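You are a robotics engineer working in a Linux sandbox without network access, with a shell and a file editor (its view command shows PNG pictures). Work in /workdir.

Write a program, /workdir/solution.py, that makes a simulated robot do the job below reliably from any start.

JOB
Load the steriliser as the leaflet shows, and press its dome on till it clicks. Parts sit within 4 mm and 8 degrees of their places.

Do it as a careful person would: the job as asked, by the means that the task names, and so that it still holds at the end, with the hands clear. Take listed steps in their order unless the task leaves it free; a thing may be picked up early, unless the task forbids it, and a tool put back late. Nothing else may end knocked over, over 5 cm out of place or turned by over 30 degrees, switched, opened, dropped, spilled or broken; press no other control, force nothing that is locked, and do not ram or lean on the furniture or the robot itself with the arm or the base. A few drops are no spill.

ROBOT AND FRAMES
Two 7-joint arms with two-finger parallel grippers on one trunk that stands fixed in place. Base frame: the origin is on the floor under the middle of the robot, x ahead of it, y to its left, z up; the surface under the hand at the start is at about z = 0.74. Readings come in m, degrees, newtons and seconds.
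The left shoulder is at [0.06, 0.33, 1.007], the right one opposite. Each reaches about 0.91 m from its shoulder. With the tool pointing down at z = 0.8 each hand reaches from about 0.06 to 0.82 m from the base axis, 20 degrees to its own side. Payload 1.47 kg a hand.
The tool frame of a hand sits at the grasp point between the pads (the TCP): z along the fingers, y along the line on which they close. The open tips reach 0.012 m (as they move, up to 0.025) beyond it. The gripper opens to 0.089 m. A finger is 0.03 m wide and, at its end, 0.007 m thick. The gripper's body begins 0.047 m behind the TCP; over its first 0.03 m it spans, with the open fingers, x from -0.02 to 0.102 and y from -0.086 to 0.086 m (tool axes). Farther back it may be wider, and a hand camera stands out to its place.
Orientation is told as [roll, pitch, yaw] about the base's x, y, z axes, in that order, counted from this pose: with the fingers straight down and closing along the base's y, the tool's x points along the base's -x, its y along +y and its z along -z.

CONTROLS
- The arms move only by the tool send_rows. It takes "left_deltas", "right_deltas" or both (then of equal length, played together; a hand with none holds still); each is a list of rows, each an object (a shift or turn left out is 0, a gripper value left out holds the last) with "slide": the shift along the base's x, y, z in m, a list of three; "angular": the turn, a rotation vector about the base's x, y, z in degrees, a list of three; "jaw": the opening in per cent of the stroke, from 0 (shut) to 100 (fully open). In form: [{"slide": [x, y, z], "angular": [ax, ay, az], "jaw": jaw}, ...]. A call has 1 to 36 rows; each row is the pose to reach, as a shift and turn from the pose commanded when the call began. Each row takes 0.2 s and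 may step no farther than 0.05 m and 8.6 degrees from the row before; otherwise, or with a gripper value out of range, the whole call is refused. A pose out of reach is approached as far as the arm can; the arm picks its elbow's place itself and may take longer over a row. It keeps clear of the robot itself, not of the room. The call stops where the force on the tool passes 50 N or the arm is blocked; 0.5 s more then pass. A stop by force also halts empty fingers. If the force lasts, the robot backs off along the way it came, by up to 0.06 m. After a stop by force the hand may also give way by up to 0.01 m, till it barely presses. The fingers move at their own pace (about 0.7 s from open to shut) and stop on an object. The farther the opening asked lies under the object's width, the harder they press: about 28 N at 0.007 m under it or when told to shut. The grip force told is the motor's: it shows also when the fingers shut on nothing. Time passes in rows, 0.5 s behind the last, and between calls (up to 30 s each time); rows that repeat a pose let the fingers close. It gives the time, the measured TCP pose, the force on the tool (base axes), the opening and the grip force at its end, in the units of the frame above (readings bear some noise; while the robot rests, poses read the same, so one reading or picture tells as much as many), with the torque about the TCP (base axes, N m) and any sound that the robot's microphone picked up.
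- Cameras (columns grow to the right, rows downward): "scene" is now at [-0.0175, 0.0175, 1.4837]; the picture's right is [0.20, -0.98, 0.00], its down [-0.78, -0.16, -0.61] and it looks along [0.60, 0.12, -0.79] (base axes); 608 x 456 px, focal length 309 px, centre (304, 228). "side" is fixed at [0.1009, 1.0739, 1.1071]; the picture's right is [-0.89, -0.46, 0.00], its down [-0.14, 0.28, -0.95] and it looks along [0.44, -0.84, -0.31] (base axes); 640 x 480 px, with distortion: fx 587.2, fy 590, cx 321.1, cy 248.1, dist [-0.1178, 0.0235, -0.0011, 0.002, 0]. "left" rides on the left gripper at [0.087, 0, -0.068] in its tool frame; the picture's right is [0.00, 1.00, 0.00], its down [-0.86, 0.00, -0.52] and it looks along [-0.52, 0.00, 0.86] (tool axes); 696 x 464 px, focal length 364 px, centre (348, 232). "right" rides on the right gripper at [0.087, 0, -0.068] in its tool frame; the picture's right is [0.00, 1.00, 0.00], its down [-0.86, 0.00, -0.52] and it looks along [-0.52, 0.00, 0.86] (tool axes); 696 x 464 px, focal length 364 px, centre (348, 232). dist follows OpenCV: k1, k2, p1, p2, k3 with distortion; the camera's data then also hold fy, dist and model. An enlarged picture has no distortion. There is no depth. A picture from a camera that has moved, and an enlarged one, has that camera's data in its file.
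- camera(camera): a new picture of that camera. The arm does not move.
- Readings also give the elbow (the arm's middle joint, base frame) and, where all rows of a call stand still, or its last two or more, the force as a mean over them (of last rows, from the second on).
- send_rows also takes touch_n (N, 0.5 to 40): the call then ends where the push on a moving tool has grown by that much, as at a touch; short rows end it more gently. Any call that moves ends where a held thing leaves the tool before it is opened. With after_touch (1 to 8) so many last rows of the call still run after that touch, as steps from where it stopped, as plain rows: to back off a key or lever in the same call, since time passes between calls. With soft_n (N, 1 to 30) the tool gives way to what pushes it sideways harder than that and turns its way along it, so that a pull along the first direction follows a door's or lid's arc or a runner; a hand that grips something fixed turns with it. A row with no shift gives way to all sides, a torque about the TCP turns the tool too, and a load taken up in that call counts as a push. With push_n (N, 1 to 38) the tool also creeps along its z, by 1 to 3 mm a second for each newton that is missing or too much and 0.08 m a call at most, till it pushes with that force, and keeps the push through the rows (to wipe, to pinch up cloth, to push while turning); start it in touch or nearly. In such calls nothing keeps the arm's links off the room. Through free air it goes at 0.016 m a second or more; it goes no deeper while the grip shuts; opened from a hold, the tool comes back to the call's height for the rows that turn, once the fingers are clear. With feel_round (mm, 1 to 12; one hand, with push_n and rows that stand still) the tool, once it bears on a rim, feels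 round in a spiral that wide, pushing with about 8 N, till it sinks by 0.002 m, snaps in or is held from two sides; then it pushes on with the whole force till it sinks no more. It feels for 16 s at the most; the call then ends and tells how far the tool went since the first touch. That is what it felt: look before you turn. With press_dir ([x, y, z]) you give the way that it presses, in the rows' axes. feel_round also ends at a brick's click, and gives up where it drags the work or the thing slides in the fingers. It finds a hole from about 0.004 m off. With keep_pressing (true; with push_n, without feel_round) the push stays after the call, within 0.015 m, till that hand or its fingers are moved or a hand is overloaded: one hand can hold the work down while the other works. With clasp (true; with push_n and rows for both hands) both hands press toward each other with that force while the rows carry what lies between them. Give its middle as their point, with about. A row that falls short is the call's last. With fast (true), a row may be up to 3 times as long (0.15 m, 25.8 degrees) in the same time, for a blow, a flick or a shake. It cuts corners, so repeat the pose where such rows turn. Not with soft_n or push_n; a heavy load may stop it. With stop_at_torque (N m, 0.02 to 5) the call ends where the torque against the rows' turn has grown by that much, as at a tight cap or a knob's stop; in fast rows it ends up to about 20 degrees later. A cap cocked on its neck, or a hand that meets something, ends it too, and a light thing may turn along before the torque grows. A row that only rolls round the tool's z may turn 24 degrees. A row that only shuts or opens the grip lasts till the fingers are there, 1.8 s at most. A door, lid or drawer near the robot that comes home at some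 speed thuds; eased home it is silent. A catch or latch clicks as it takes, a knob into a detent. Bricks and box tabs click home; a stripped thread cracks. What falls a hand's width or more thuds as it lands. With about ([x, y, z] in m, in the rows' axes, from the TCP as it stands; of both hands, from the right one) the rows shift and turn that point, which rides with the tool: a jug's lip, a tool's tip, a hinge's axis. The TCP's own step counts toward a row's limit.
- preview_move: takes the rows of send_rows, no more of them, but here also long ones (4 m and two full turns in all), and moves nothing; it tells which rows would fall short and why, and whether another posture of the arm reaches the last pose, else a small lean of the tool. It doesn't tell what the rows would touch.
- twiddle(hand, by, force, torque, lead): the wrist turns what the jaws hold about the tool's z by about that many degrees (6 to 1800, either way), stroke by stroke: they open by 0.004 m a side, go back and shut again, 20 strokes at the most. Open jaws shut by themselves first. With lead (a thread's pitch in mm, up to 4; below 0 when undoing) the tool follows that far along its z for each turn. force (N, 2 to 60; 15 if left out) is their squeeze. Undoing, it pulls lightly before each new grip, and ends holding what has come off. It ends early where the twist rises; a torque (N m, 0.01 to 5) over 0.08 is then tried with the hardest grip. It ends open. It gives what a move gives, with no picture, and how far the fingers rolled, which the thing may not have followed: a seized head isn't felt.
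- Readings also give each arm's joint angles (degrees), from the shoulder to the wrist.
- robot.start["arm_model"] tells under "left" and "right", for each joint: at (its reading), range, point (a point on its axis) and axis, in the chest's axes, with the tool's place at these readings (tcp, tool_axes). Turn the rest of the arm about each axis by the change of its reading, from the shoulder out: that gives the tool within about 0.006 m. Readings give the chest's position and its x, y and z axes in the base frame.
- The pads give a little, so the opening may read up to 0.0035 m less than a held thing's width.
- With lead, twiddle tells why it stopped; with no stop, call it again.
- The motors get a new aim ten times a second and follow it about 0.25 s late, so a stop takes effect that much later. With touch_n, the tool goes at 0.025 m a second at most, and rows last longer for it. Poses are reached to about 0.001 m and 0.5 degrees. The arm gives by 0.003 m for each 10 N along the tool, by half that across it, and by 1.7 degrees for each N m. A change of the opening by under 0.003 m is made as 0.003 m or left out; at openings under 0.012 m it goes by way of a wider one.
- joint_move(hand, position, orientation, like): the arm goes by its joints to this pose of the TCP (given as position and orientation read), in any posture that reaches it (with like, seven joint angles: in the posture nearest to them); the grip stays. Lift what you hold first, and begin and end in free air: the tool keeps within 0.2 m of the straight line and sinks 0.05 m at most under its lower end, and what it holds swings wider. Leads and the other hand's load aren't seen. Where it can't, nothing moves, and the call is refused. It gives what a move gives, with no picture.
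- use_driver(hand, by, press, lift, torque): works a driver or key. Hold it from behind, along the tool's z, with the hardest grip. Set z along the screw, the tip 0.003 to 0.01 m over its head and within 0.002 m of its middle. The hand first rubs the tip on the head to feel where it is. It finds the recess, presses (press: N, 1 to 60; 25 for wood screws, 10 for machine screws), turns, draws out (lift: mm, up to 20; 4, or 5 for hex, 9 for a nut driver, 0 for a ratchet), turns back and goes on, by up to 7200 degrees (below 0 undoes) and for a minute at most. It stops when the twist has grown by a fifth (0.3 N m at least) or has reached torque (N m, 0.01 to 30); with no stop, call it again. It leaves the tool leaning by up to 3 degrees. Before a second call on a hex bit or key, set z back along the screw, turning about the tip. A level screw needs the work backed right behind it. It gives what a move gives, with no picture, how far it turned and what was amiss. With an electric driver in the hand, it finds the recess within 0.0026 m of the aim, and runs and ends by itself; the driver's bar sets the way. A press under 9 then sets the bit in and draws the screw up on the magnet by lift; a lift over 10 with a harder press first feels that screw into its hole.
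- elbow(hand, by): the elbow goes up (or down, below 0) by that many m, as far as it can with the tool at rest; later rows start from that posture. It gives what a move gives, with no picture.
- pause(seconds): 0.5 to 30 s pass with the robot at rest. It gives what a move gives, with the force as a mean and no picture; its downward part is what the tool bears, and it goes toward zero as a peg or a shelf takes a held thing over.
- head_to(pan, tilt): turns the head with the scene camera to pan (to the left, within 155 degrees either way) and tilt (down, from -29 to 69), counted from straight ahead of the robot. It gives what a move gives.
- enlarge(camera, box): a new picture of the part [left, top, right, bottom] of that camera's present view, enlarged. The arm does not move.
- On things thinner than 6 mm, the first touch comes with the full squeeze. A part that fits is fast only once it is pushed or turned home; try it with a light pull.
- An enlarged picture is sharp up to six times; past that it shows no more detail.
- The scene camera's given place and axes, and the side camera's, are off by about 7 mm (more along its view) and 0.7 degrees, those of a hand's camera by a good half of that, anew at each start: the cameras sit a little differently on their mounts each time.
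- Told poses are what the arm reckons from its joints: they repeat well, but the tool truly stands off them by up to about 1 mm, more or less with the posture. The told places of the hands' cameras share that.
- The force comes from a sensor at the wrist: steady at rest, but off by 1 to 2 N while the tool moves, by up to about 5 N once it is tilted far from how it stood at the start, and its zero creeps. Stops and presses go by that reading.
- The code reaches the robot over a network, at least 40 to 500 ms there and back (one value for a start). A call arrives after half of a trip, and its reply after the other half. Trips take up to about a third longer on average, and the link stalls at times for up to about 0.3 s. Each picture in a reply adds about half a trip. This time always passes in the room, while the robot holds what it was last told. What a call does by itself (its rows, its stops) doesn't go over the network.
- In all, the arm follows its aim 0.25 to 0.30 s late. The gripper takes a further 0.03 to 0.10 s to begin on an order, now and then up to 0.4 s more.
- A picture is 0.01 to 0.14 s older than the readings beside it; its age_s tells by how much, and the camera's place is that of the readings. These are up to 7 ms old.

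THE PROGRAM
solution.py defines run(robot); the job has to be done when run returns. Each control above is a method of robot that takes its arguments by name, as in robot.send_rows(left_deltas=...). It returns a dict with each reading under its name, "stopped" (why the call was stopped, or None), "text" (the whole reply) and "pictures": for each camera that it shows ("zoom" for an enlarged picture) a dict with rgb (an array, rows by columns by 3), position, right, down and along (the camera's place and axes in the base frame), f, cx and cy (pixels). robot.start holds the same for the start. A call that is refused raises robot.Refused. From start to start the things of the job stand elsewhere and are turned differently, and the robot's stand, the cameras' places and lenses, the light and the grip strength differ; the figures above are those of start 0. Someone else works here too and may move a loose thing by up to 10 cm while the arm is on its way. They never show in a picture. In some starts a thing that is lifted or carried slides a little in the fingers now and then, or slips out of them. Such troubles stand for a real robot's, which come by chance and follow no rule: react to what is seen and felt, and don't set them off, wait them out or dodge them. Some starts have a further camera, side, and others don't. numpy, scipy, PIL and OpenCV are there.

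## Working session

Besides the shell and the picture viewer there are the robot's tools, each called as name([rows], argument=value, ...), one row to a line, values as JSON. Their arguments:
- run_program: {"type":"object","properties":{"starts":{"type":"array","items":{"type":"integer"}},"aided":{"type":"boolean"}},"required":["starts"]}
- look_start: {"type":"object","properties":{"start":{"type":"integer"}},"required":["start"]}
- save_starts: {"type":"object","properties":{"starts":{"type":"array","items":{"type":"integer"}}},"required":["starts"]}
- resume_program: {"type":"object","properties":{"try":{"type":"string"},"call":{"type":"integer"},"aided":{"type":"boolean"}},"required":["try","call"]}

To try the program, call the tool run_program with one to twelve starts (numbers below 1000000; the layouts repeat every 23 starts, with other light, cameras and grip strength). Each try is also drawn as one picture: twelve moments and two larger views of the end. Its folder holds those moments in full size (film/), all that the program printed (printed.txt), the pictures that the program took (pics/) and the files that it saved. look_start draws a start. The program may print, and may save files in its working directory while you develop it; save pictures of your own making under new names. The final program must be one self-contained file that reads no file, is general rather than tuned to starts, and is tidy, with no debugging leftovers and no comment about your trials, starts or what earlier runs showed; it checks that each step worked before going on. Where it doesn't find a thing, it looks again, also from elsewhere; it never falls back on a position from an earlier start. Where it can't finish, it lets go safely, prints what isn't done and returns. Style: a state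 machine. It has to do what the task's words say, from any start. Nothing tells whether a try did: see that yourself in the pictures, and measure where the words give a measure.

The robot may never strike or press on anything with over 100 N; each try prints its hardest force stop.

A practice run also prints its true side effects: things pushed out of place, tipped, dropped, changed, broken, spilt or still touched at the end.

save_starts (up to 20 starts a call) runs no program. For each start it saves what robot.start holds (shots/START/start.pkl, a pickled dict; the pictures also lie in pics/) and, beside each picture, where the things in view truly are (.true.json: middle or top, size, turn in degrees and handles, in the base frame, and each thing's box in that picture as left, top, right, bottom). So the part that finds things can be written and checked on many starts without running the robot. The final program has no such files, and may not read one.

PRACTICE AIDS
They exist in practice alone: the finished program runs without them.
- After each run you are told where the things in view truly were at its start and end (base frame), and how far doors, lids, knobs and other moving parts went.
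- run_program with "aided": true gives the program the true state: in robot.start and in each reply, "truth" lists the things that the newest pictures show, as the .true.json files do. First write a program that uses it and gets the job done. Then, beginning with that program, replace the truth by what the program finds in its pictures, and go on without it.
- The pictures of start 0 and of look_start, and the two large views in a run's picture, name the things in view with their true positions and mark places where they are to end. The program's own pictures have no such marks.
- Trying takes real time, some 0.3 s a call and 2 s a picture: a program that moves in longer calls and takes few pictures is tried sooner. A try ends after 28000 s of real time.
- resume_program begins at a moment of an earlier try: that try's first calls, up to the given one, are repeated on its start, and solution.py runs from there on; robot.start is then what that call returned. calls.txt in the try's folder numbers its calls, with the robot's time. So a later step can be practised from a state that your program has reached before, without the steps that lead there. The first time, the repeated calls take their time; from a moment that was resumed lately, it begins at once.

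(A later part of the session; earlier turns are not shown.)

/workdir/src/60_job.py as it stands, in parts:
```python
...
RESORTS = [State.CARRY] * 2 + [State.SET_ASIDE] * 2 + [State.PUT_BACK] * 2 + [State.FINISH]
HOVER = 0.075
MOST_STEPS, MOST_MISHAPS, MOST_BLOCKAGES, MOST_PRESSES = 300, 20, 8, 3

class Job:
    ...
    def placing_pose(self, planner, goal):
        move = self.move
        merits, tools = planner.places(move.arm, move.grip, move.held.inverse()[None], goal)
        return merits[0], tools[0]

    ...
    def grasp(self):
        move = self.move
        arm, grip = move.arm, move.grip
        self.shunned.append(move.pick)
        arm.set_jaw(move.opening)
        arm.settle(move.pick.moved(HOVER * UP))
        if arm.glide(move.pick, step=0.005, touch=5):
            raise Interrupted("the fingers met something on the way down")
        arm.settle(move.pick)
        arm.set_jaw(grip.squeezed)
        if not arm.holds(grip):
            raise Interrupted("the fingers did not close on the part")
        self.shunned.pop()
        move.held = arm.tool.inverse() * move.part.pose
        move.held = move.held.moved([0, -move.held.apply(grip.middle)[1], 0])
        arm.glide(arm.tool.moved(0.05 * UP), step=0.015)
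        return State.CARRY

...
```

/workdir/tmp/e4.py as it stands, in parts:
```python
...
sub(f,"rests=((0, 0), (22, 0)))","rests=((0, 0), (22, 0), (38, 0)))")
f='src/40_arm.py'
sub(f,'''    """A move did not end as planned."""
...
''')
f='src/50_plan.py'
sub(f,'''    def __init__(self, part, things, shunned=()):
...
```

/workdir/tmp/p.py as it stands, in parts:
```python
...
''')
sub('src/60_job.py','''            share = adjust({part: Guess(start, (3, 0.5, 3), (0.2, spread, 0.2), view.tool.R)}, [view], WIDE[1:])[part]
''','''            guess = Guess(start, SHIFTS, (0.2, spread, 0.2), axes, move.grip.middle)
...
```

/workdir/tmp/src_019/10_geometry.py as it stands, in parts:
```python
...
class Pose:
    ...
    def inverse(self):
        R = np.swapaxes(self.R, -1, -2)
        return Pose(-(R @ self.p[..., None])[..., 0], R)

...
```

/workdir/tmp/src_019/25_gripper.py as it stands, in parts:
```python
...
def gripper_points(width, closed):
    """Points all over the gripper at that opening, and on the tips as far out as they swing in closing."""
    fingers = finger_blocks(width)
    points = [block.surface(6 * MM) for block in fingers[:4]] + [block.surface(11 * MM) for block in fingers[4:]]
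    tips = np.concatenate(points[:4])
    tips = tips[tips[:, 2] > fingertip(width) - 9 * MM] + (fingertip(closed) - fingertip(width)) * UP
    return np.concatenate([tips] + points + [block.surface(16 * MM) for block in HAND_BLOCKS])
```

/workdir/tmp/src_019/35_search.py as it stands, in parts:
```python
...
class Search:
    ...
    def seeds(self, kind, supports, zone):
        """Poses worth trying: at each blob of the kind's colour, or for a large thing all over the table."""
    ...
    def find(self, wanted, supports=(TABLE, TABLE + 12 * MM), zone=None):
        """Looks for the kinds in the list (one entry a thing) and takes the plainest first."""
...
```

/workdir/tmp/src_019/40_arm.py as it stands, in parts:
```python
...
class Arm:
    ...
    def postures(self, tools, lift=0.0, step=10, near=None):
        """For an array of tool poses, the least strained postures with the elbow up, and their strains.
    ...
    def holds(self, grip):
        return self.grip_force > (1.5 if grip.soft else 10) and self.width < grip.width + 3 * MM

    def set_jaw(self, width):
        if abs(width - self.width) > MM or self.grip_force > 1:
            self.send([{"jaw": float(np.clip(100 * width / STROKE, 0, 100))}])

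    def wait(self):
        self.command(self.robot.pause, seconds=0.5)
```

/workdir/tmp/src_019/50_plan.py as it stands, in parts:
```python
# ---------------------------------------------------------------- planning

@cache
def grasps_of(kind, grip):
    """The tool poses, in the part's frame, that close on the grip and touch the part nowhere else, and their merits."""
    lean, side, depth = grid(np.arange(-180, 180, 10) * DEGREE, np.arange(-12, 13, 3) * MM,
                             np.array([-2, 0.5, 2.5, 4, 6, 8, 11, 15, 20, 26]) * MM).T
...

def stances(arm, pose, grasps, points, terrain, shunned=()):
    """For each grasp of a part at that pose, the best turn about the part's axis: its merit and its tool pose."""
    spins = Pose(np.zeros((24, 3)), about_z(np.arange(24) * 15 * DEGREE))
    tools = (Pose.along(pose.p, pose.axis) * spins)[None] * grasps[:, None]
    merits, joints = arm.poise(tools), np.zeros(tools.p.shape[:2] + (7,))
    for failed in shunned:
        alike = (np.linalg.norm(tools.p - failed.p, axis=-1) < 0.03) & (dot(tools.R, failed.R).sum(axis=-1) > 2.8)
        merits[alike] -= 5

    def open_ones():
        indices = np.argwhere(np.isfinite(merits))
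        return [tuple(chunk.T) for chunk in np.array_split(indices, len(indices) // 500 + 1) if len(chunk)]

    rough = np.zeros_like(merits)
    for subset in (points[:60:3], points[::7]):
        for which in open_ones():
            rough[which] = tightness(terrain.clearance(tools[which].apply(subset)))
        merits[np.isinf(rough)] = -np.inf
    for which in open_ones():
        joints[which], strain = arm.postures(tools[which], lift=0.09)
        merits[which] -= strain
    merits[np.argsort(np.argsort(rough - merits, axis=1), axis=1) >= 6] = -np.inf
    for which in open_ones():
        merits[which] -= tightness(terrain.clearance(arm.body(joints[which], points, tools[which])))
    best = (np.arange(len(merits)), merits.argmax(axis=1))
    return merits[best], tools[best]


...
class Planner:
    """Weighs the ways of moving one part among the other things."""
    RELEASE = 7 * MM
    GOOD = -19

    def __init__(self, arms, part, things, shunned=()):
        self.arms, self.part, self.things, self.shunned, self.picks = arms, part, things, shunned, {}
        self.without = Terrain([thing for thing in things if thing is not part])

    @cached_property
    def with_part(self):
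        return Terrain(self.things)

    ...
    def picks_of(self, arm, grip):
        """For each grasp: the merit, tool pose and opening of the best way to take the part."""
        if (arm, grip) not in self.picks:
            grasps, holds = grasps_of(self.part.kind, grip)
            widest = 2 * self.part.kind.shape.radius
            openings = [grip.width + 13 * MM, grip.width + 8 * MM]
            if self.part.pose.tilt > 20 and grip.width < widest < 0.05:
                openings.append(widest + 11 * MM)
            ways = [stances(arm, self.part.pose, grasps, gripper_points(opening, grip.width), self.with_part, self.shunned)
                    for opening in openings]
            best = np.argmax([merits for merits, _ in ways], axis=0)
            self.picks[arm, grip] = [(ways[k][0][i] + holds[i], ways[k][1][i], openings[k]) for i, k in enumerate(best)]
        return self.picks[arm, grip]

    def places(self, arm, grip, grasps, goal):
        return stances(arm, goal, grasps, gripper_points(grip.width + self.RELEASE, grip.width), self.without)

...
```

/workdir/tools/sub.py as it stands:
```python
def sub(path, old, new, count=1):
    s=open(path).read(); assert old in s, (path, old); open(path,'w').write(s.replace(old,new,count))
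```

```bash
cd /workdir && cat src/35_search.py src/55_scene.py; cat tmp/dev.py
```

```text
# ---------------------------------------------------------------- finding things

class Stencil:
    """Points where a thing shows its colours (weighted by area) and a fringe where it does not (negative)."""

    def __init__(self, points, colours, weights, revolves):
        self.points, self.colours, self.weights = np.array(points), np.array(colours), np.array(weights)
        self.revolves = revolves

    @staticmethod
    def of_lathe(shape, colours, fringe):
        """One set of points for every ten degrees between the line of sight and the axis."""
        sets = []
        for polar in np.radians(np.clip(np.arange(0, 181, 10), 2, 178)):
            toward = np.array([np.sin(polar), 0, np.cos(polar)])
            eye = shape.middle + 0.4 * toward
            ticks = np.linspace(-1.1, 1.1, 90) * shape.size
            u, v = (t.ravel()[:, None] for t in np.meshgrid(ticks, ticks))
            rays = -0.4 * toward + u * np.array([0, 1, 0]) + v * np.cross(toward, [0, 1, 0])
            seen, depth = shape.cast(eye, rays)
            hits = np.nonzero(np.isin(seen, colours))[0]
            area = max(len(hits), 1) * (ticks[1] - ticks[0]) ** 2 / MM ** 2
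            border, normals, border_colours = shape.edges(eye)
            border = border + fringe * normals
            beside = shape.cast(eye, border - eye)[0]
            outside = np.nonzero(np.isin(border_colours, colours[:2]) & (beside != border_colours))[0]
            if not len(hits) or not len(outside):
                sets.append((np.zeros((110, 3)), np.zeros(110, int), np.zeros(110)))
                continue
            shuffle = np.random.default_rng(0).permutation
            hits, outside = np.resize(shuffle(hits), 80), np.resize(shuffle(outside), 30)
            sets.append((np.concatenate([eye + rays[hits] * depth[hits, None], border[outside]]),
                         np.concatenate([seen[hits], border_colours[outside]]),
                         np.concatenate([np.full(80, area / 80), np.full(30, -0.6 * area / 30)])))
        return Stencil(*zip(*sets), revolves=True)

    @staticmethod
    def of_sheet(inside, outside, area):
        weights = [area / len(inside)] * len(inside) + [-area / len(outside)] * len(outside)
        return Stencil([np.concatenate([inside, outside])], [[WHITE] * len(weights)], [weights], revolves=False)

    def placed(self, middles, axes, shape, eye):
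        """The points, colours and weights for many poses. For a sheet, the axes are its x axes."""
        if self.revolves:
            toward = unit(eye - middles)
            which = np.rint(angle_between(toward, axes) / 10).astype(int)
            z = axes
            x = unit(toward - dot(toward, z)[:, None] * z + 1e-9)
        else:
            which, x, z = np.zeros(len(axes), int), axes, np.broadcast_to(UP, axes.shape)
        frames = np.stack([x, np.cross(z, x), z], axis=1)
        return middles[:, None] + (self.points[which] - shape.middle) @ frames, self.colours[which], self.weights[which]


@dataclass
class Habit:
    """How a kind of thing looks and lies; anchors (radius, height in mm) are the middles of its coloured patches."""
    stencil: Stencil
    axes: np.ndarray
    colour: int = WHITE
    anchors: list = ()
    least_fill: float = 0.6


def make_habits():
    along, side = np.linspace(-180, 180, 13), np.linspace(15, 135, 5)
    board = Stencil.of_sheet(
        MM * np.concatenate([grid([-28, -12, 12, 28], along, [9]), grid([-18, -6, 6, 18], [-191, -186, 186, 191], [9])]),
        MM * np.concatenate([grid([-50, -38, 38, 50], along, [6]), grid([-18, -6, 6, 18], [-210, -201, 201, 210], [6])]), 25000)
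    leaflet = Stencil.of_sheet(
        CARD.apply(MM * np.concatenate([grid([0], along, [6, 14]), grid([0], [-203, -195, 195, 203], side)])),
        np.concatenate([MM * grid([-10], along, [0]), CARD.apply(MM * grid([0], [-220, 220], side))]), 40000)
    return {
        collar_kind: Habit(Stencil.of_lathe(COLLAR, [PURPLE], 3 * MM), directions([0, 35, 90, 180], 12), PURPLE, [(0, 10)]),
        teat_kind: Habit(Stencil.of_lathe(TEAT, [AMBER], 3 * MM), directions([0, 45, 110], 12), AMBER, [(0, 12)]),
        soother_kind: Habit(Stencil.of_lathe(SOOTHER, [PINK, AMBER, WHITE], 3 * MM), directions([0, 40, 60, 129, 180], 12),
                            PINK, [(0, 28)], 0.5),
        bottle_kind: Habit(Stencil.of_lathe(BOTTLE, [PURPLE], 4 * MM), directions([0, 90], 24), PURPLE,
                           [(19, 34), (19, 100)], 0.25),
        dome_kind: Habit(Stencil.of_lathe(DOME, [GREEN], 4 * MM), UP[None], least_fill=0.3),
        rack_kind: Habit(Stencil.of_lathe(RACK, [GREEN], 6 * MM), UP[None], least_fill=0.35),
        base_kind: Habit(Stencil.of_lathe(BASE, [WHITE], 8 * MM), UP[None], least_fill=0.4),
        board_kind: Habit(board, heading(np.radians(np.arange(-90, 90, 7.5))), least_fill=0.4),
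        leaflet_kind: Habit(leaflet, heading(np.radians(np.arange(-40, 41, 8))), least_fill=0.4),
    }


class Search:
    """Looks for things in a set of pictures; pixels that a known thing accounts for count no more."""
    FIELD = np.array([[0.22, -0.72], [1.2, 0.85]])

    def __init__(self, habits, views, known=()):
        self.habits, self.views = habits, views
        self.free = [view.open.copy() for view in views]
        self.random = np.random.default_rng(1)
        for thing in known:
            self.account_for(thing)

    def account_for(self, thing):
        shape = thing.kind.shape
        colours = [WHITE, *shape.colours] if isinstance(shape, Lathe) else [PURPLE, PINK, AMBER, GREEN, WHITE]
        outline = np.concatenate([pose.apply(body.surface(0.02)) for body, pose in thing.bodies()])
        for view, free in zip(self.views, self.free):
            ahead = outline[view.camera.local(outline)[:, 2] > 0.02]
            if len(ahead):
                mask = np.zeros(free.shape, np.uint8)
                cv2.fillConvexPoly(mask, cv2.convexHull(np.clip(view.project(ahead), -5000, 5000).astype(np.int32)), 1)
                free[(cv2.dilate(mask, np.ones((7, 7), np.uint8)) > 0) & np.isin(view.labels, colours)] = False

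    def rate(self, kind, middles, axes):
        """For many poses: how much of its colours each accounts for (mm², less if it is ill filled), and its fill."""
        habit = self.habits[kind]
        hit, seen, spilt = np.zeros((3, len(middles)))
        for view, free in zip(self.views, self.free):
            for part in np.array_split(np.arange(len(middles)), len(middles) // 2000 + 1):
                points, colours, weights = habit.stencil.placed(middles[part], axes[part], kind.shape, view.camera.p)
                where = view.index(view.project(points))
                nearness = np.minimum(1, 0.45 / np.linalg.norm(middles[part] - view.camera.p, axis=1)) ** 2
                weights = weights * free[where] * nearness[:, None]
                match = view.labels[where] == colours
                seen[part] += np.maximum(weights, 0).sum(axis=1)
                hit[part] += (np.maximum(weights, 0) * match).sum(axis=1)
                spilt[part] -= (np.minimum(weights, 0) * match).sum(axis=1)
        area = np.maximum(hit - spilt, 0)
        fill = area / np.maximum(seen, 100)
        return area * fill, fill

    def seeds(self, kind, supports, zone):
        """Poses worth trying: at each blob of the kind's colour, or for a large thing all over the table."""
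        habit, shape = self.habits[kind], kind.shape
        middles, axes = [np.zeros((0, 3))], [np.zeros((0, 3))]
        for support in supports:
            if habit.anchors:
                heights = support - shape.lowest(habit.axes)
                for view, free in zip(self.views, self.free):
                    pixels = view.blobs((view.labels == habit.colour) & free, 15)[0][:, None]
                    back = -view.rays(pixels)
                    outward = unit(back - dot(back, habit.axes)[..., None] * habit.axes)
                    for radius, height in np.array(habit.anchors) * MM:
                        patch = radius * outward + height * habit.axes
                        origins = view.at_height(pixels, heights + patch[..., 2]) - patch
                        middles.append((origins + shape.middle[2] * habit.axes).reshape(-1, 3))
                        axes.append(np.tile(habit.axes, (len(pixels), 1)))
            else:
                pitch = 0.015 if habit.stencil.revolves else 0.025
                spots = grid(*(np.arange(a, b, pitch) for a, b in self.FIELD.T), [support + shape.middle[2]])
                middles.append(np.repeat(spots, len(habit.axes), axis=0))
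                axes.append(np.tile(habit.axes, (len(spots), 1)))
        middles, axes = np.concatenate(middles), np.concatenate(axes)
        keep = np.all((middles[:, :2] > self.FIELD[0]) & (middles[:, :2] < self.FIELD[1]), axis=1)
        if zone is not None:
            keep &= np.linalg.norm(middles[:, :2] - zone[0][:2], axis=1) < zone[1]
        return middles[keep], axes[keep]

    def polish(self, kind, middle, axis):
        """Climbs to the best pose near by."""
        habit = self.habits[kind]
        tumbles = habit.stencil.revolves and len(habit.axes) > 1
        shifts, lean = np.diag([1, 1, 0.5 * tumbles]) * (7 if habit.anchors else 12) * MM, 0.15 * tumbles
        if not habit.stencil.revolves:
            shifts, lean = np.array([12 * axis, 50 * np.cross(UP, axis), 0 * UP]) * MM, np.array([0.06, 0.06, 0])
        elif kind is bottle_kind:
            lean = np.array([0.12, 0.12, 0.03]) * (abs(axis[2]) < 0.9)
        for scale in 0.72 ** np.arange(8 if habit.anchors else 11):
            noise = self.random.normal(size=(2, 70, 3)) * scale
            noise[:, 0] = 0
            middles, axes = middle + noise[0] @ shifts, unit(axis + noise[1] * lean)
            if habit.stencil.revolves:
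                floor = TABLE - 2 * MM - kind.shape.lowest(axes) + kind.shape.middle[2] * axes[:, 2]
                middles[:, 2] = np.maximum(middles[:, 2], floor)
            merits, fills = self.rate(kind, middles, axes)
            best = np.argmax(merits)
            middle, axis = middles[best], axes[best]
        return merits[best], fills[best], middle, axis

    def best_of(self, kind, middles, axes):
        """Tries each way of lying at the most promising spots; gives the merit and pose of the best, or None."""
        merits = self.rate(kind, middles, axes)[0]
        offers = []
        for _ in range(3):
            if not np.any(merits > 20):
                break
            near = np.linalg.norm(middles - middles[np.argmax(merits)], axis=1) < max(0.02, 0.3 * kind.shape.size)
            for slope in np.unique(axes[near & (merits > 0.3 * merits.max()), 2]):
                seed = np.argmax(merits * near * (axes[:, 2] == slope))
                offers.append(self.polish(kind, middles[seed], axes[seed]))
            merits[near] = 0
        offers = [offer for offer in offers if offer[0] > 100 and offer[1] > self.habits[kind].least_fill]
        if not offers:
            return None
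        merit, _, middle, axis = max(offers, key=lambda offer: offer[0])
        pose = Pose.along(middle, axis) if self.habits[kind].stencil.revolves else Pose.flat(*middle, bearing(axis))
        return merit, Thing(kind, pose.moved(-pose.R @ kind.shape.middle))

    def find(self, wanted, supports=(TABLE, TABLE + 12 * MM), zone=None):
        """Looks for the kinds in the list (one entry a thing) and takes the plainest first."""
        wanted, found = list(wanted), []
        pools = {kind: self.seeds(kind, supports, zone) for kind in dict.fromkeys(wanted)}
        offers = {kind: self.best_of(kind, *pool) for kind, pool in pools.items()}
        while any(offers.values()):
            thing = max(filter(None, offers.values()), key=lambda offer: offer[0])[1]
            self.account_for(thing)
            found.append(thing)
            wanted.remove(thing.kind)
            for kind, offer in offers.items():
                if offer and (kind is thing.kind or np.linalg.norm(offer[1].middle - thing.middle) < 0.15):
                    offers[kind] = self.best_of(kind, *pools[kind]) if kind in wanted else None
        return found
# ---------------------------------------------------------------- what is where

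FIXTURES = [board_kind, leaflet_kind]
KINDS = STEPS + [base_kind] + FIXTURES
ELBOW_ROOM = 0.09


class Scene:
    """The things whose places are known, and those that have gone from where they were."""

    def __init__(self):
        self.habits = make_habits()
        self.things, self.lost = [], []
        self.table = None

    def all_of(self, kind):
        return [thing for thing in self.things if thing.kind is kind]

    def besides(self, thing):
        return [other for other in self.things if other is not thing]

    def missing(self):
        return [kind for kind in KINDS for _ in range(kind.count - len(self.all_of(kind)))]

    def terrain(self, floor=TABLE):
        return Terrain(self.things + self.lost, floor)

    def lose(self, thing):
        self.things.remove(thing)
        self.lost.append(thing)

    def seats(self, kind):
        """Where the things of this kind belong, the farthest first."""
        holder = self.all_of(rack_kind if kind in PLACES else base_kind)
        if not holder or kind not in STEPS:
            return []
        if kind not in PLACES:
            return [holder[0].pose.moved((RACK_LEDGE if kind is rack_kind else DOME_LEDGE) * UP)]
        peg, height = PLACES[kind]
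        seats = [holder[0].pose * Pose.flat(*spot[:2], height * MM) for spot, at in zip(STATION_SPOTS, STATIONS) if at is peg]
        return sorted(seats, key=lambda seat: -seat.p[0])

    @staticmethod
    def sits_at(thing, seat):
        slack = 3.5 * MM if thing.kind in PLACES else 5 * MM
        off = np.linalg.norm(thing.middle - seat.apply(thing.kind.shape.middle))
        return off < slack and angle_between(thing.pose.axis, seat.axis) < (7 if thing.kind in PLACES else 3)

    def is_seated(self, thing):
        return any(self.sits_at(thing, seat) for seat in self.seats(thing.kind))

    def empty_seats(self, kind):
        return [seat for seat in self.seats(kind) if not any(self.sits_at(thing, seat) for thing in self.all_of(kind))]

    def undone(self):
        """The steps of the leaflet that are still open, in their order."""
        return [kind for kind in STEPS if sum(map(self.is_seated, self.all_of(kind))) < kind.count]

    def bears_teat(self, thing):
        return thing.kind is collar_kind and any(
            np.linalg.norm(teat.pose.p - thing.pose.apply(COLLAR.height * UP)) < 6 * MM for teat in self.all_of(teat_kind))

    def riders(self, thing):
        """What goes along when this thing is shifted."""
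        kinds = {rack_kind: list(PLACES), base_kind: STEPS}.get(thing.kind, [])
        if not any(map(self.is_seated, self.all_of(rack_kind))) and thing.kind is base_kind:
            return []
        return [part for part in self.things if part.kind in kinds and self.is_seated(part)]

    def refit(self, thing, views, reaches=WIDE):
        """The pose of a thing that is about where it was and lies as it did; None if the pictures do not bear that out."""
        trials, turns = thing.lookalikes(), (0.3, 0.3, 5) if thing.pose.tilt < 1.5 else (2, 2, 8)
        shares = adjust({trial: Guess(trial.pose, (8, 8, 1), turns) for trial in trials}, views, reaches, self.besides(thing))
        return trials[0].pose if shares[trials[0]] >= max(thing.kind.least_share, 0.85 * max(shares.values())) else None

    def confirm(self, thing, views, reaches=WIDE):
        pose = self.refit(thing, views, reaches)
        if pose:
            for part in self.riders(thing):
                part.pose = pose * thing.pose.inverse() * part.pose
            thing.pose = pose
        return pose is not None

    def well_seen(self, thing, views):
        """The pictures that would show a good part of the thing from near by."""
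        def shows(view):
            return np.linalg.norm(view.camera.p - thing.middle) < 0.4 and visible_edges(thing, view, self.besides(thing))[3] > 0.5
        return [] if thing.kind in FIXTURES else [view for view in views if shows(view)]

    def review(self, views, but=None):
        """Loses each loose thing that the pictures show to have gone. Tells whether all is as it was."""
        unchanged = True
        for thing in [thing for thing in self.besides(but) if not self.is_seated(thing) and not self.riders(thing)]:
            if good := self.well_seen(thing, views):
                pose = self.refit(thing, good)
                if not pose or np.linalg.norm((pose.p - thing.pose.p)[:2]) > 7 * MM:
                    self.lose(thing)
                    unchanged = False
        return unchanged

    def inspect(self, views):
        """Measures afresh the dome if it is on, else the base and all that is seated in it."""
        seated = sorted(filter(self.is_seated, self.things), key=lambda thing: STEPS.index(thing.kind))
        if [thing.kind for thing in seated] == [rack_kind]:
            orient_rack(seated[0], views)
        for thing in seated[-1:] if dome_kind not in self.undone() else self.all_of(base_kind) + seated:
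            if thing.kind not in PLACES or len(self.well_seen(thing, views)) >= 2 and not self.bears_teat(thing):
                trial = identify(thing, views, self.besides(thing), doubt=1.3)
                if not trial:
                    self.lose(thing)
                    continue
                for part in self.riders(thing):
                    part.pose = part.pose.moved(trial.pose.p - thing.pose.p)
                thing.pose = trial.pose

    def find_missing(self, views):
        """Searches the pictures for all that is missing: where it was, where it belongs, then everywhere."""
        for ghost in self.lost:
            for pose in [ghost.pose] + self.empty_seats(ghost.kind) * (ghost.kind in PLACES):
                trial = Thing(ghost.kind, pose)
                if ghost.kind in self.missing() and len(self.well_seen(trial, views)) >= 2:
                    self.admit(trial, views)
        for kinds in ([rack_kind, base_kind], [dome_kind, *PLACES], [board_kind], [leaflet_kind]):
            wanted = [kind for kind in self.missing() if kind in kinds]
            supports = [TABLE + height * MM for height in ((0, 12, 25, 45) if self.lost else (0, 12))]
            for thing in Search(self.habits, views, self.things).find(wanted, supports if dome_kind in kinds else [TABLE]):
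                if thing.kind is rack_kind:
                    orient_rack(thing, views)
                self.admit(thing, views)
        self.lost = [thing for thing in self.lost if thing.kind in self.missing()]

    def admit(self, thing, views):
        """Takes a thing as found if its shape fits the pictures and it is none of the known ones."""
        thing = thing if thing.kind in FIXTURES else identify(thing, views, self.things)
        if thing and all(np.linalg.norm(thing.middle - other.middle) > 0.015 for other in self.all_of(thing.kind)):
            self.things.append(thing)

    def first_sight(self, views):
        """Finds the plainest things, from them roughly how the cameras sit, and then all things."""
        search = Search(self.habits, views)
        rough = search.find([rack_kind, base_kind], [TABLE]) + search.find([dome_kind] + 3 * [collar_kind, teat_kind], [TABLE])
        self.calibrate(rough, views, (12,) + WIDE, by_holes=False)
        self.find_missing(views)

    @staticmethod
    def calibrate(things, views, reaches, by_holes):
        """Finds how the cameras sit on their mounts, from things that stand on the table."""
        upright = [thing for thing in things if thing.kind not in (soother_kind, bottle_kind, *FIXTURES)
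                   and thing.pose.tilt < 37 and abs(thing.middle[2] - thing.kind.shape.middle[2] - TABLE) < 0.02]
        guesses = {thing: Guess(stood_up(thing, on_table=True), (15, 15, 0.5), (0.1, 0.1, 15)) for thing in upright}
        adjust(guesses, views, reaches, mounts=list(dict.fromkeys(view.mount for view in views)), by_holes=by_holes)

    def note_table(self):
        """The table reaches at least as far as the things on it."""
        spots = np.array([thing.middle[:2] for thing in self.things], np.float32)
        rims = [thing.pose.apply(0.08 * directions([90], 12))[:, :2] for thing in self.things
                if thing.kind in (base_kind, rack_kind, dome_kind)]
        self.table = cv2.convexHull(np.concatenate([spots, *rims]).astype(np.float32))

    def loose_neighbours(self, parts):
        """Pairs of a part and a thing beside it that could be shifted, the closest first."""
        pairs = [(part, thing) for part in parts for thing in self.besides(part) if thing.kind.grips and not self.is_seated(thing)]
        gaps = [np.linalg.norm((thing.middle - part.middle)[:2]) - thing.kind.shape.radius for part, thing in pairs]
        return [pairs[k] for k in np.argsort(gaps) if gaps[k] < ELBOW_ROOM]

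    def free_spots(self, part, terrain, away_from=None):
        """Places on the table with room for the part, those that suit both arms and are roomiest first."""
        spots = grid(np.arange(0.36, 0.85, 0.01), np.arange(-0.4, 0.6, 0.01), [TABLE])
        inside = np.array([cv2.pointPolygonTest(self.table, (float(x), float(y)), True) for x, y, _ in spots])
        room = terrain.room_at(spots) - part.kind.shape.radius
        merits = np.minimum(room, 0.08) + np.minimum(inside, 0.08) - 0.2 * np.linalg.norm(spots[:, :2] - [0.52, 0.1], axis=1)
        merits[(room < 0.012) | (inside < 0.025)] = -np.inf
        if away_from:
            merits[np.linalg.norm(spots - away_from.middle, axis=1) < part.kind.shape.radius + ELBOW_ROOM + 0.02] = -np.inf
        chosen = []
        while np.isfinite(merits.max()) and len(chosen) < 8:
            chosen.append(spots[np.argmax(merits)])
            merits[np.linalg.norm(spots - chosen[-1], axis=1) < 0.07] = -np.inf
        return chosen
# ---- development logging
import time as _time, traceback as _tb
_K={'bottle collar':collar_kind,'latex teat':teat_kind,'steriliser base':base_kind,'peg rack':rack_kind,'steriliser dome':dome_kind,'soother':soother_kind,'upturned bottle':bottle_kind,'draining board':board_kind,'leaflet':leaflet_kind}
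_D=dict(truth=[],t=0,n=0,job=None,state='',told=set(),t0=_time.time(),quiet=0,sh=[])
class _Stop(BaseException): pass
def _f(v,k=1000): return '['+' '.join(f'{x*k:.1f}' for x in v)+']'
def _err(t):
    c=[x for x in _D['truth'] if _K.get(x['name']) is t.kind]
    if not c: return f'{t.kind.name} {t.middle.round(3)} T{t.pose.tilt:.0f}'
    x=min(c,key=lambda x:np.linalg.norm(x['centre']-t.middle)); e=t.middle-x['centre']
    if t.kind in(board_kind,leaflet_kind): e[2]=0
    return f"{t.kind.name} e{_f(e)} T{t.pose.tilt:.0f}/{x['tilt']}"+(f" y{np.degrees(wrap(bearing(t.pose.R[:,0])-np.radians(x['yaw']))):.1f}" if t.kind is rack_kind else '')
def _changes(new):
    job=_D['job']
    if job.scene.table is None: return
    for x in new:
        k=_K.get(x['name']); key=(x['name'],tuple(np.round(x['centre'],2)))
        if k is None or k in FIXTURES or key in _D['told']: continue
        if job.move and job.move.held and k is job.move.part.kind and np.linalg.norm((job.move.arm.tool*job.move.held).apply(k.shape.middle)-x['centre'])<0.02: continue
        if min([np.linalg.norm(t.middle-x['centre']) for t in job.scene.all_of(k)]+[1])>0.006:
            _D['told'].add(key); print(f"    TRUTH#{_D['n']} {k.name} is at {x['centre']} T{x['tilt']}")
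def _things(ts): return [(t.kind.name,t.pose.p,t.pose.R) for t in ts]
def _dump(x):
    import pickle
    with open('dump.pkl','ab') as f: pickle.dump(x,f)
class _Spy:
    def __init__(s,r): s.r=r; s.start=r.start; s.Refused=r.Refused
    def __getattr__(s,n):
        def call(**kw):
            if _D['n']>900 or _D['t']>1700 or _time.time()-_D['t0']>4000: raise _Stop()
            r=getattr(s.r,n)(**kw); _D['n']+=1; _D['t']=r.get('time_s',_D['t'])
            if r.get('pictures') and r.get('truth'):
                new=r['truth']; _changes(new)
                _D['truth']=new if _D['job'].scene.table is not None and _D['state'] not in('search','inspect') else new+[x for x in _D['truth'] if not any(x['name']==y['name'] and np.linalg.norm(np.subtract(x['centre'],y['centre']))<.02 for y in new)]
            if n=='camera':
                j=_D['job']; a=j.left if kw['camera']=='left' else j.right
                _dump(dict(n=_D['n'],state=_D['state'],side=a.side,tool=(a.tool.p,a.tool.R),width=a.width,error=a.mount.error,truth=r.get('truth'),things=_things(j.scene.things),
                           held=(j.move.part.kind.name,j.move.held.p,j.move.held.R,j.move.grip.radius) if j.move and j.move.held else None))
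            else:
                h=kw.get('hand') or ('left' if 'left_deltas' in kw else 'right' if 'right_deltas' in kw else _D['job'].arm.side); rows=kw.get(h+'_deltas',[{}])
                odd=[l for l in r['text'].split('\n') if l and not l.startswith(('time_s','left_','right_','chest','head pan','stops so','stopped','left joints allow','right joints allow'))]
                if r['stopped'] or odd or ('jaw' in rows[0] and r[h+'_gripper_force']>1) or _D['state']=='press' and 'heard' in r['text']:
                    print(f"      #{_D['n']} {n[:5]} {h[0]} n{len(rows)} p{r[h+'_position']} w{r[h+'_grip_width']} g{r[h+'_gripper_force']} F{r[h+'_wrist_force']}",f"TOUCH M{r[h+'_wrist_torque']}" if 'as much as was asked' in (r['stopped'] or '') else r['stopped'] or '',*odd)
            return r
        return call
_adjust=adjust
def adjust(guesses,views,reaches=NEAR,others=(),mounts=(),by_holes=True):
    before={t:Thing(t.kind,t.pose) for t in guesses}
    sh=_adjust(guesses,views,reaches,others,mounts,by_holes)
    if mounts: print('    mounts',[_f(np.r_[m.error[:3],m.error[3:]*0.0573]) for m in mounts])
    elif _D['quiet']==2: _D['sh']+=list(sh.values())
    elif _D['state'] not in('survey','calibrate'):
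        for t in list(sh)[:1]:
            if not _D['quiet'] or sh[t]<t.kind.least_share*1.25: print(f"    fit#{_D['n']} {_err(t)} moved{_f(t.middle-before[t].middle)} {angle_between(t.pose.axis,before[t].pose.axis):.1f}deg s{'/'.join(f'{x:.2f}' for x in sh.values())}")
    return sh
def _hush(name):
    f=getattr(Scene,name)
    def g(self,*a,**k):
        _D['quiet']=1; r=f(self,*a,**k); _D['quiet']=0; return r
    setattr(Scene,name,g)
_mh=Job.measure_held
def _m(self,view):
    _D['quiet']=2; m=self.move; h=m.held
    try: _mh(self,view)
    finally:
        _D['quiet']=0; t=Thing(m.part.kind,view.tool*m.held); o=Thing(m.part.kind,view.tool*h)
        print(f"    held#{_D['n']} {_err(t)} moved{_f(t.middle-o.middle)} {angle_between(t.pose.axis,o.pose.axis):.1f}deg s{max(_D['sh']+[0]):.2f} n{len(_D['sh'])}"); _D['sh']=[]
Job.measure_held=_m
_hush('review'); _hush('inspect'); _hush('find_missing')
_lose=Scene.lose
def _l(self,t): print('    LOST',_err(t),t.middle.round(3)); _lose(self,t)
Scene.lose=_l
def _wrap(name):
    f=getattr(Job,name)
    def g(self):
        _D['state']=name; t0=_time.process_time(); had=list(self.scene.things); old=self.move
        if name not in('search','plan','grasp','carry','set_down','check') or (name=='search' and self.scene.missing()): print(f"{name.upper()} #{_D['n']} t{_D['t']:.0f}")
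        if name=='plan': _dump(dict(n=_D['n'],state='plan',things=_things(self.scene.things),lost=_things(self.scene.lost),table=self.scene.table))
        r=f(self); sc=self.scene
        if name=='calibrate': print('   ','; '.join(_err(t) for t in sc.things))
        if name in('survey','search') and (sc.missing() or name=='search' and had!=sc.things): print('    FOUND',[_err(t)+str(t.middle.round(3)) for t in sc.things if t not in had and name=='search'],'MISSING',[k.name for k in sc.missing()])
        if name=='inspect':
            print('    '+'; '.join(f"{t.kind.name} off{min(np.linalg.norm(t.middle-s.apply(t.kind.shape.middle)) for s in sc.seats(t.kind))*1000:.1f} T{t.pose.tilt:.0f}" for t in sc.things if sc.seats(t.kind) and np.linalg.norm((t.middle-sc.seats(t.kind)[0].p)[:2])<(.16 if t.kind in PLACES else .05) and t.middle[2]>.765 and (t.kind in PLACES)<=(np.linalg.norm((t.middle-sc.all_of(rack_kind)[0].middle)[:2])<.1)))
        if name=='plan' and self.move is not old:
            m=self.move; a=np.degrees(attitude_angles(m.pick.R))
            print(f"MOVE #{_D['n']} t{_D['t']:.0f} {m.arm.side} {m.part.kind.name} at {m.part.middle.round(3)} T{m.part.pose.tilt:.0f} -> {m.goal.p.round(3)} T{m.goal.tilt:.0f}{' RELAY' if m.rest else ''} merit {m.merit:.1f} r{m.grip.radius} open {m.opening*1000:.0f} att {a.round()} cpu{_time.process_time()-t0:.1f}")
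        return r
    setattr(Job,name,g)
for _s in State: _wrap(_s.name.lower())
def run(robot):
    job=_D['job']=Job(_Spy(robot))
    try: job.run()
    except _Stop: print('WATCHDOG')
    except Exception: print(_tb.format_exc())
    print('END',_D['n'],_D['t'],'cpu',round(_time.process_time()),'real',round(_time.time()-_D['t0']))
    print('\n'*3000)
```

```bash
cd /workdir && cat tools/sub.py && python3 - <<'EOF'
import sys; sys.path.insert(0,'tools')
from sub import sub
sub('src/50_plan.py','def stances(arm, pose, grasps, points, terrain, shunned=()):\n    """For each grasp of a part at that pose, the best turn about the part\'s axis: its merit and its tool pose."""',
 'def stances(arm, pose, grasps, points, terrain, lift, shunned=()):\n    """For each grasp of a part at that pose, the best turn about the part\'s axis: its merit and its tool pose.\n\n    The arm must be able to raise the tool by the lift from there.\n    """')
sub('src/50_plan.py','arm.postures(tools[which], lift=0.09)','arm.postures(tools[which], lift)')
sub('src/50_plan.py','''    RELEASE = 7 * MM
''','''    RELEASE = 7 * MM
    LIFT = HOVER + 0.015
''')
sub('src/50_plan.py','''            ways = [stances(arm, self.part.pose, grasps, gripper_points(opening, grip.width), self.with_part, self.shunned)
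                    for opening in openings]''','''            ways = [stances(arm, self.part.pose, grasps, gripper_points(opening, grip.width), self.with_part, self.LIFT,
                            self.shunned) for opening in openings]''')
sub('src/50_plan.py','''    def places(self, arm, grip, grasps, goal):
        return stances(arm, goal, grasps, gripper_points(grip.width + self.RELEASE, grip.width), self.without)''','''    def places(self, arm, grip, grasps, goal, lift=LIFT):
        return stances(arm, goal, grasps, gripper_points(grip.width + self.RELEASE, grip.width), self.without, lift)''')
sub('src/50_plan.py','''# ---------------------------------------------------------------- planning

''','''# ---------------------------------------------------------------- planning

HOVER = 0.075


''')
sub('src/60_job.py','HOVER = 0.075\n','')
sub('src/60_job.py','move.held.inverse()[None], goal)','move.held.inverse()[None], goal, HOVER)')
sub('src/60_job.py','''        arm.set_jaw(grip.squeezed)
        if not arm.holds(grip):''','''        arm.squeeze(grip)
        if not arm.holds(grip):''')
sub('src/40_arm.py','''    def wait(self):
''','''    def squeeze(self, grip):
        """Closes on the grip; on a soft one, waits till the fingers have stopped working into it."""
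        self.set_jaw(grip.squeezed)
        for _ in range(6 * grip.soft):
            self.wait()
            if self.grip_force < 5.5:
                break

    def wait(self):
''')
sub('src/35_search.py','def seeds(self, kind, supports, zone):','def seeds(self, kind, supports):')
sub('src/35_search.py','''        if zone is not None:
            keep &= np.linalg.norm(middles[:, :2] - zone[0][:2], axis=1) < zone[1]
''','')
sub('src/35_search.py','def find(self, wanted, supports=(TABLE, TABLE + 12 * MM), zone=None):','def find(self, wanted, supports):')
sub('src/35_search.py','self.seeds(kind, supports, zone)','self.seeds(kind, supports)')
EOF
grep -n "stances\|zone" -r tools/*.py src/*.py | head; ./build.sh tmp/dev.py; python3 -c "import solution" && echo ok; ls runs | tail -5; df -h /workdir | tail -1
```

```text
def sub(path, old, new, count=1):
    s=open(path).read(); assert old in s, (path, old); open(path,'w').write(s.replace(old,new,count))
src/50_plan.py:31:def stances(arm, pose, grasps, points, terrain, lift, shunned=()):
src/50_plan.py:127:            ways = [stances(arm, self.part.pose, grasps, gripper_points(opening, grip.width), self.with_part, self.LIFT,
src/50_plan.py:134:        return stances(arm, goal, grasps, gripper_points(grip.width + self.RELEASE, grip.width), self.without, lift)
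ok
019_start34
019_start35
019_start36
019_start37
020_start37
/dev/vda        252G  4.1G   78G   5% /
```

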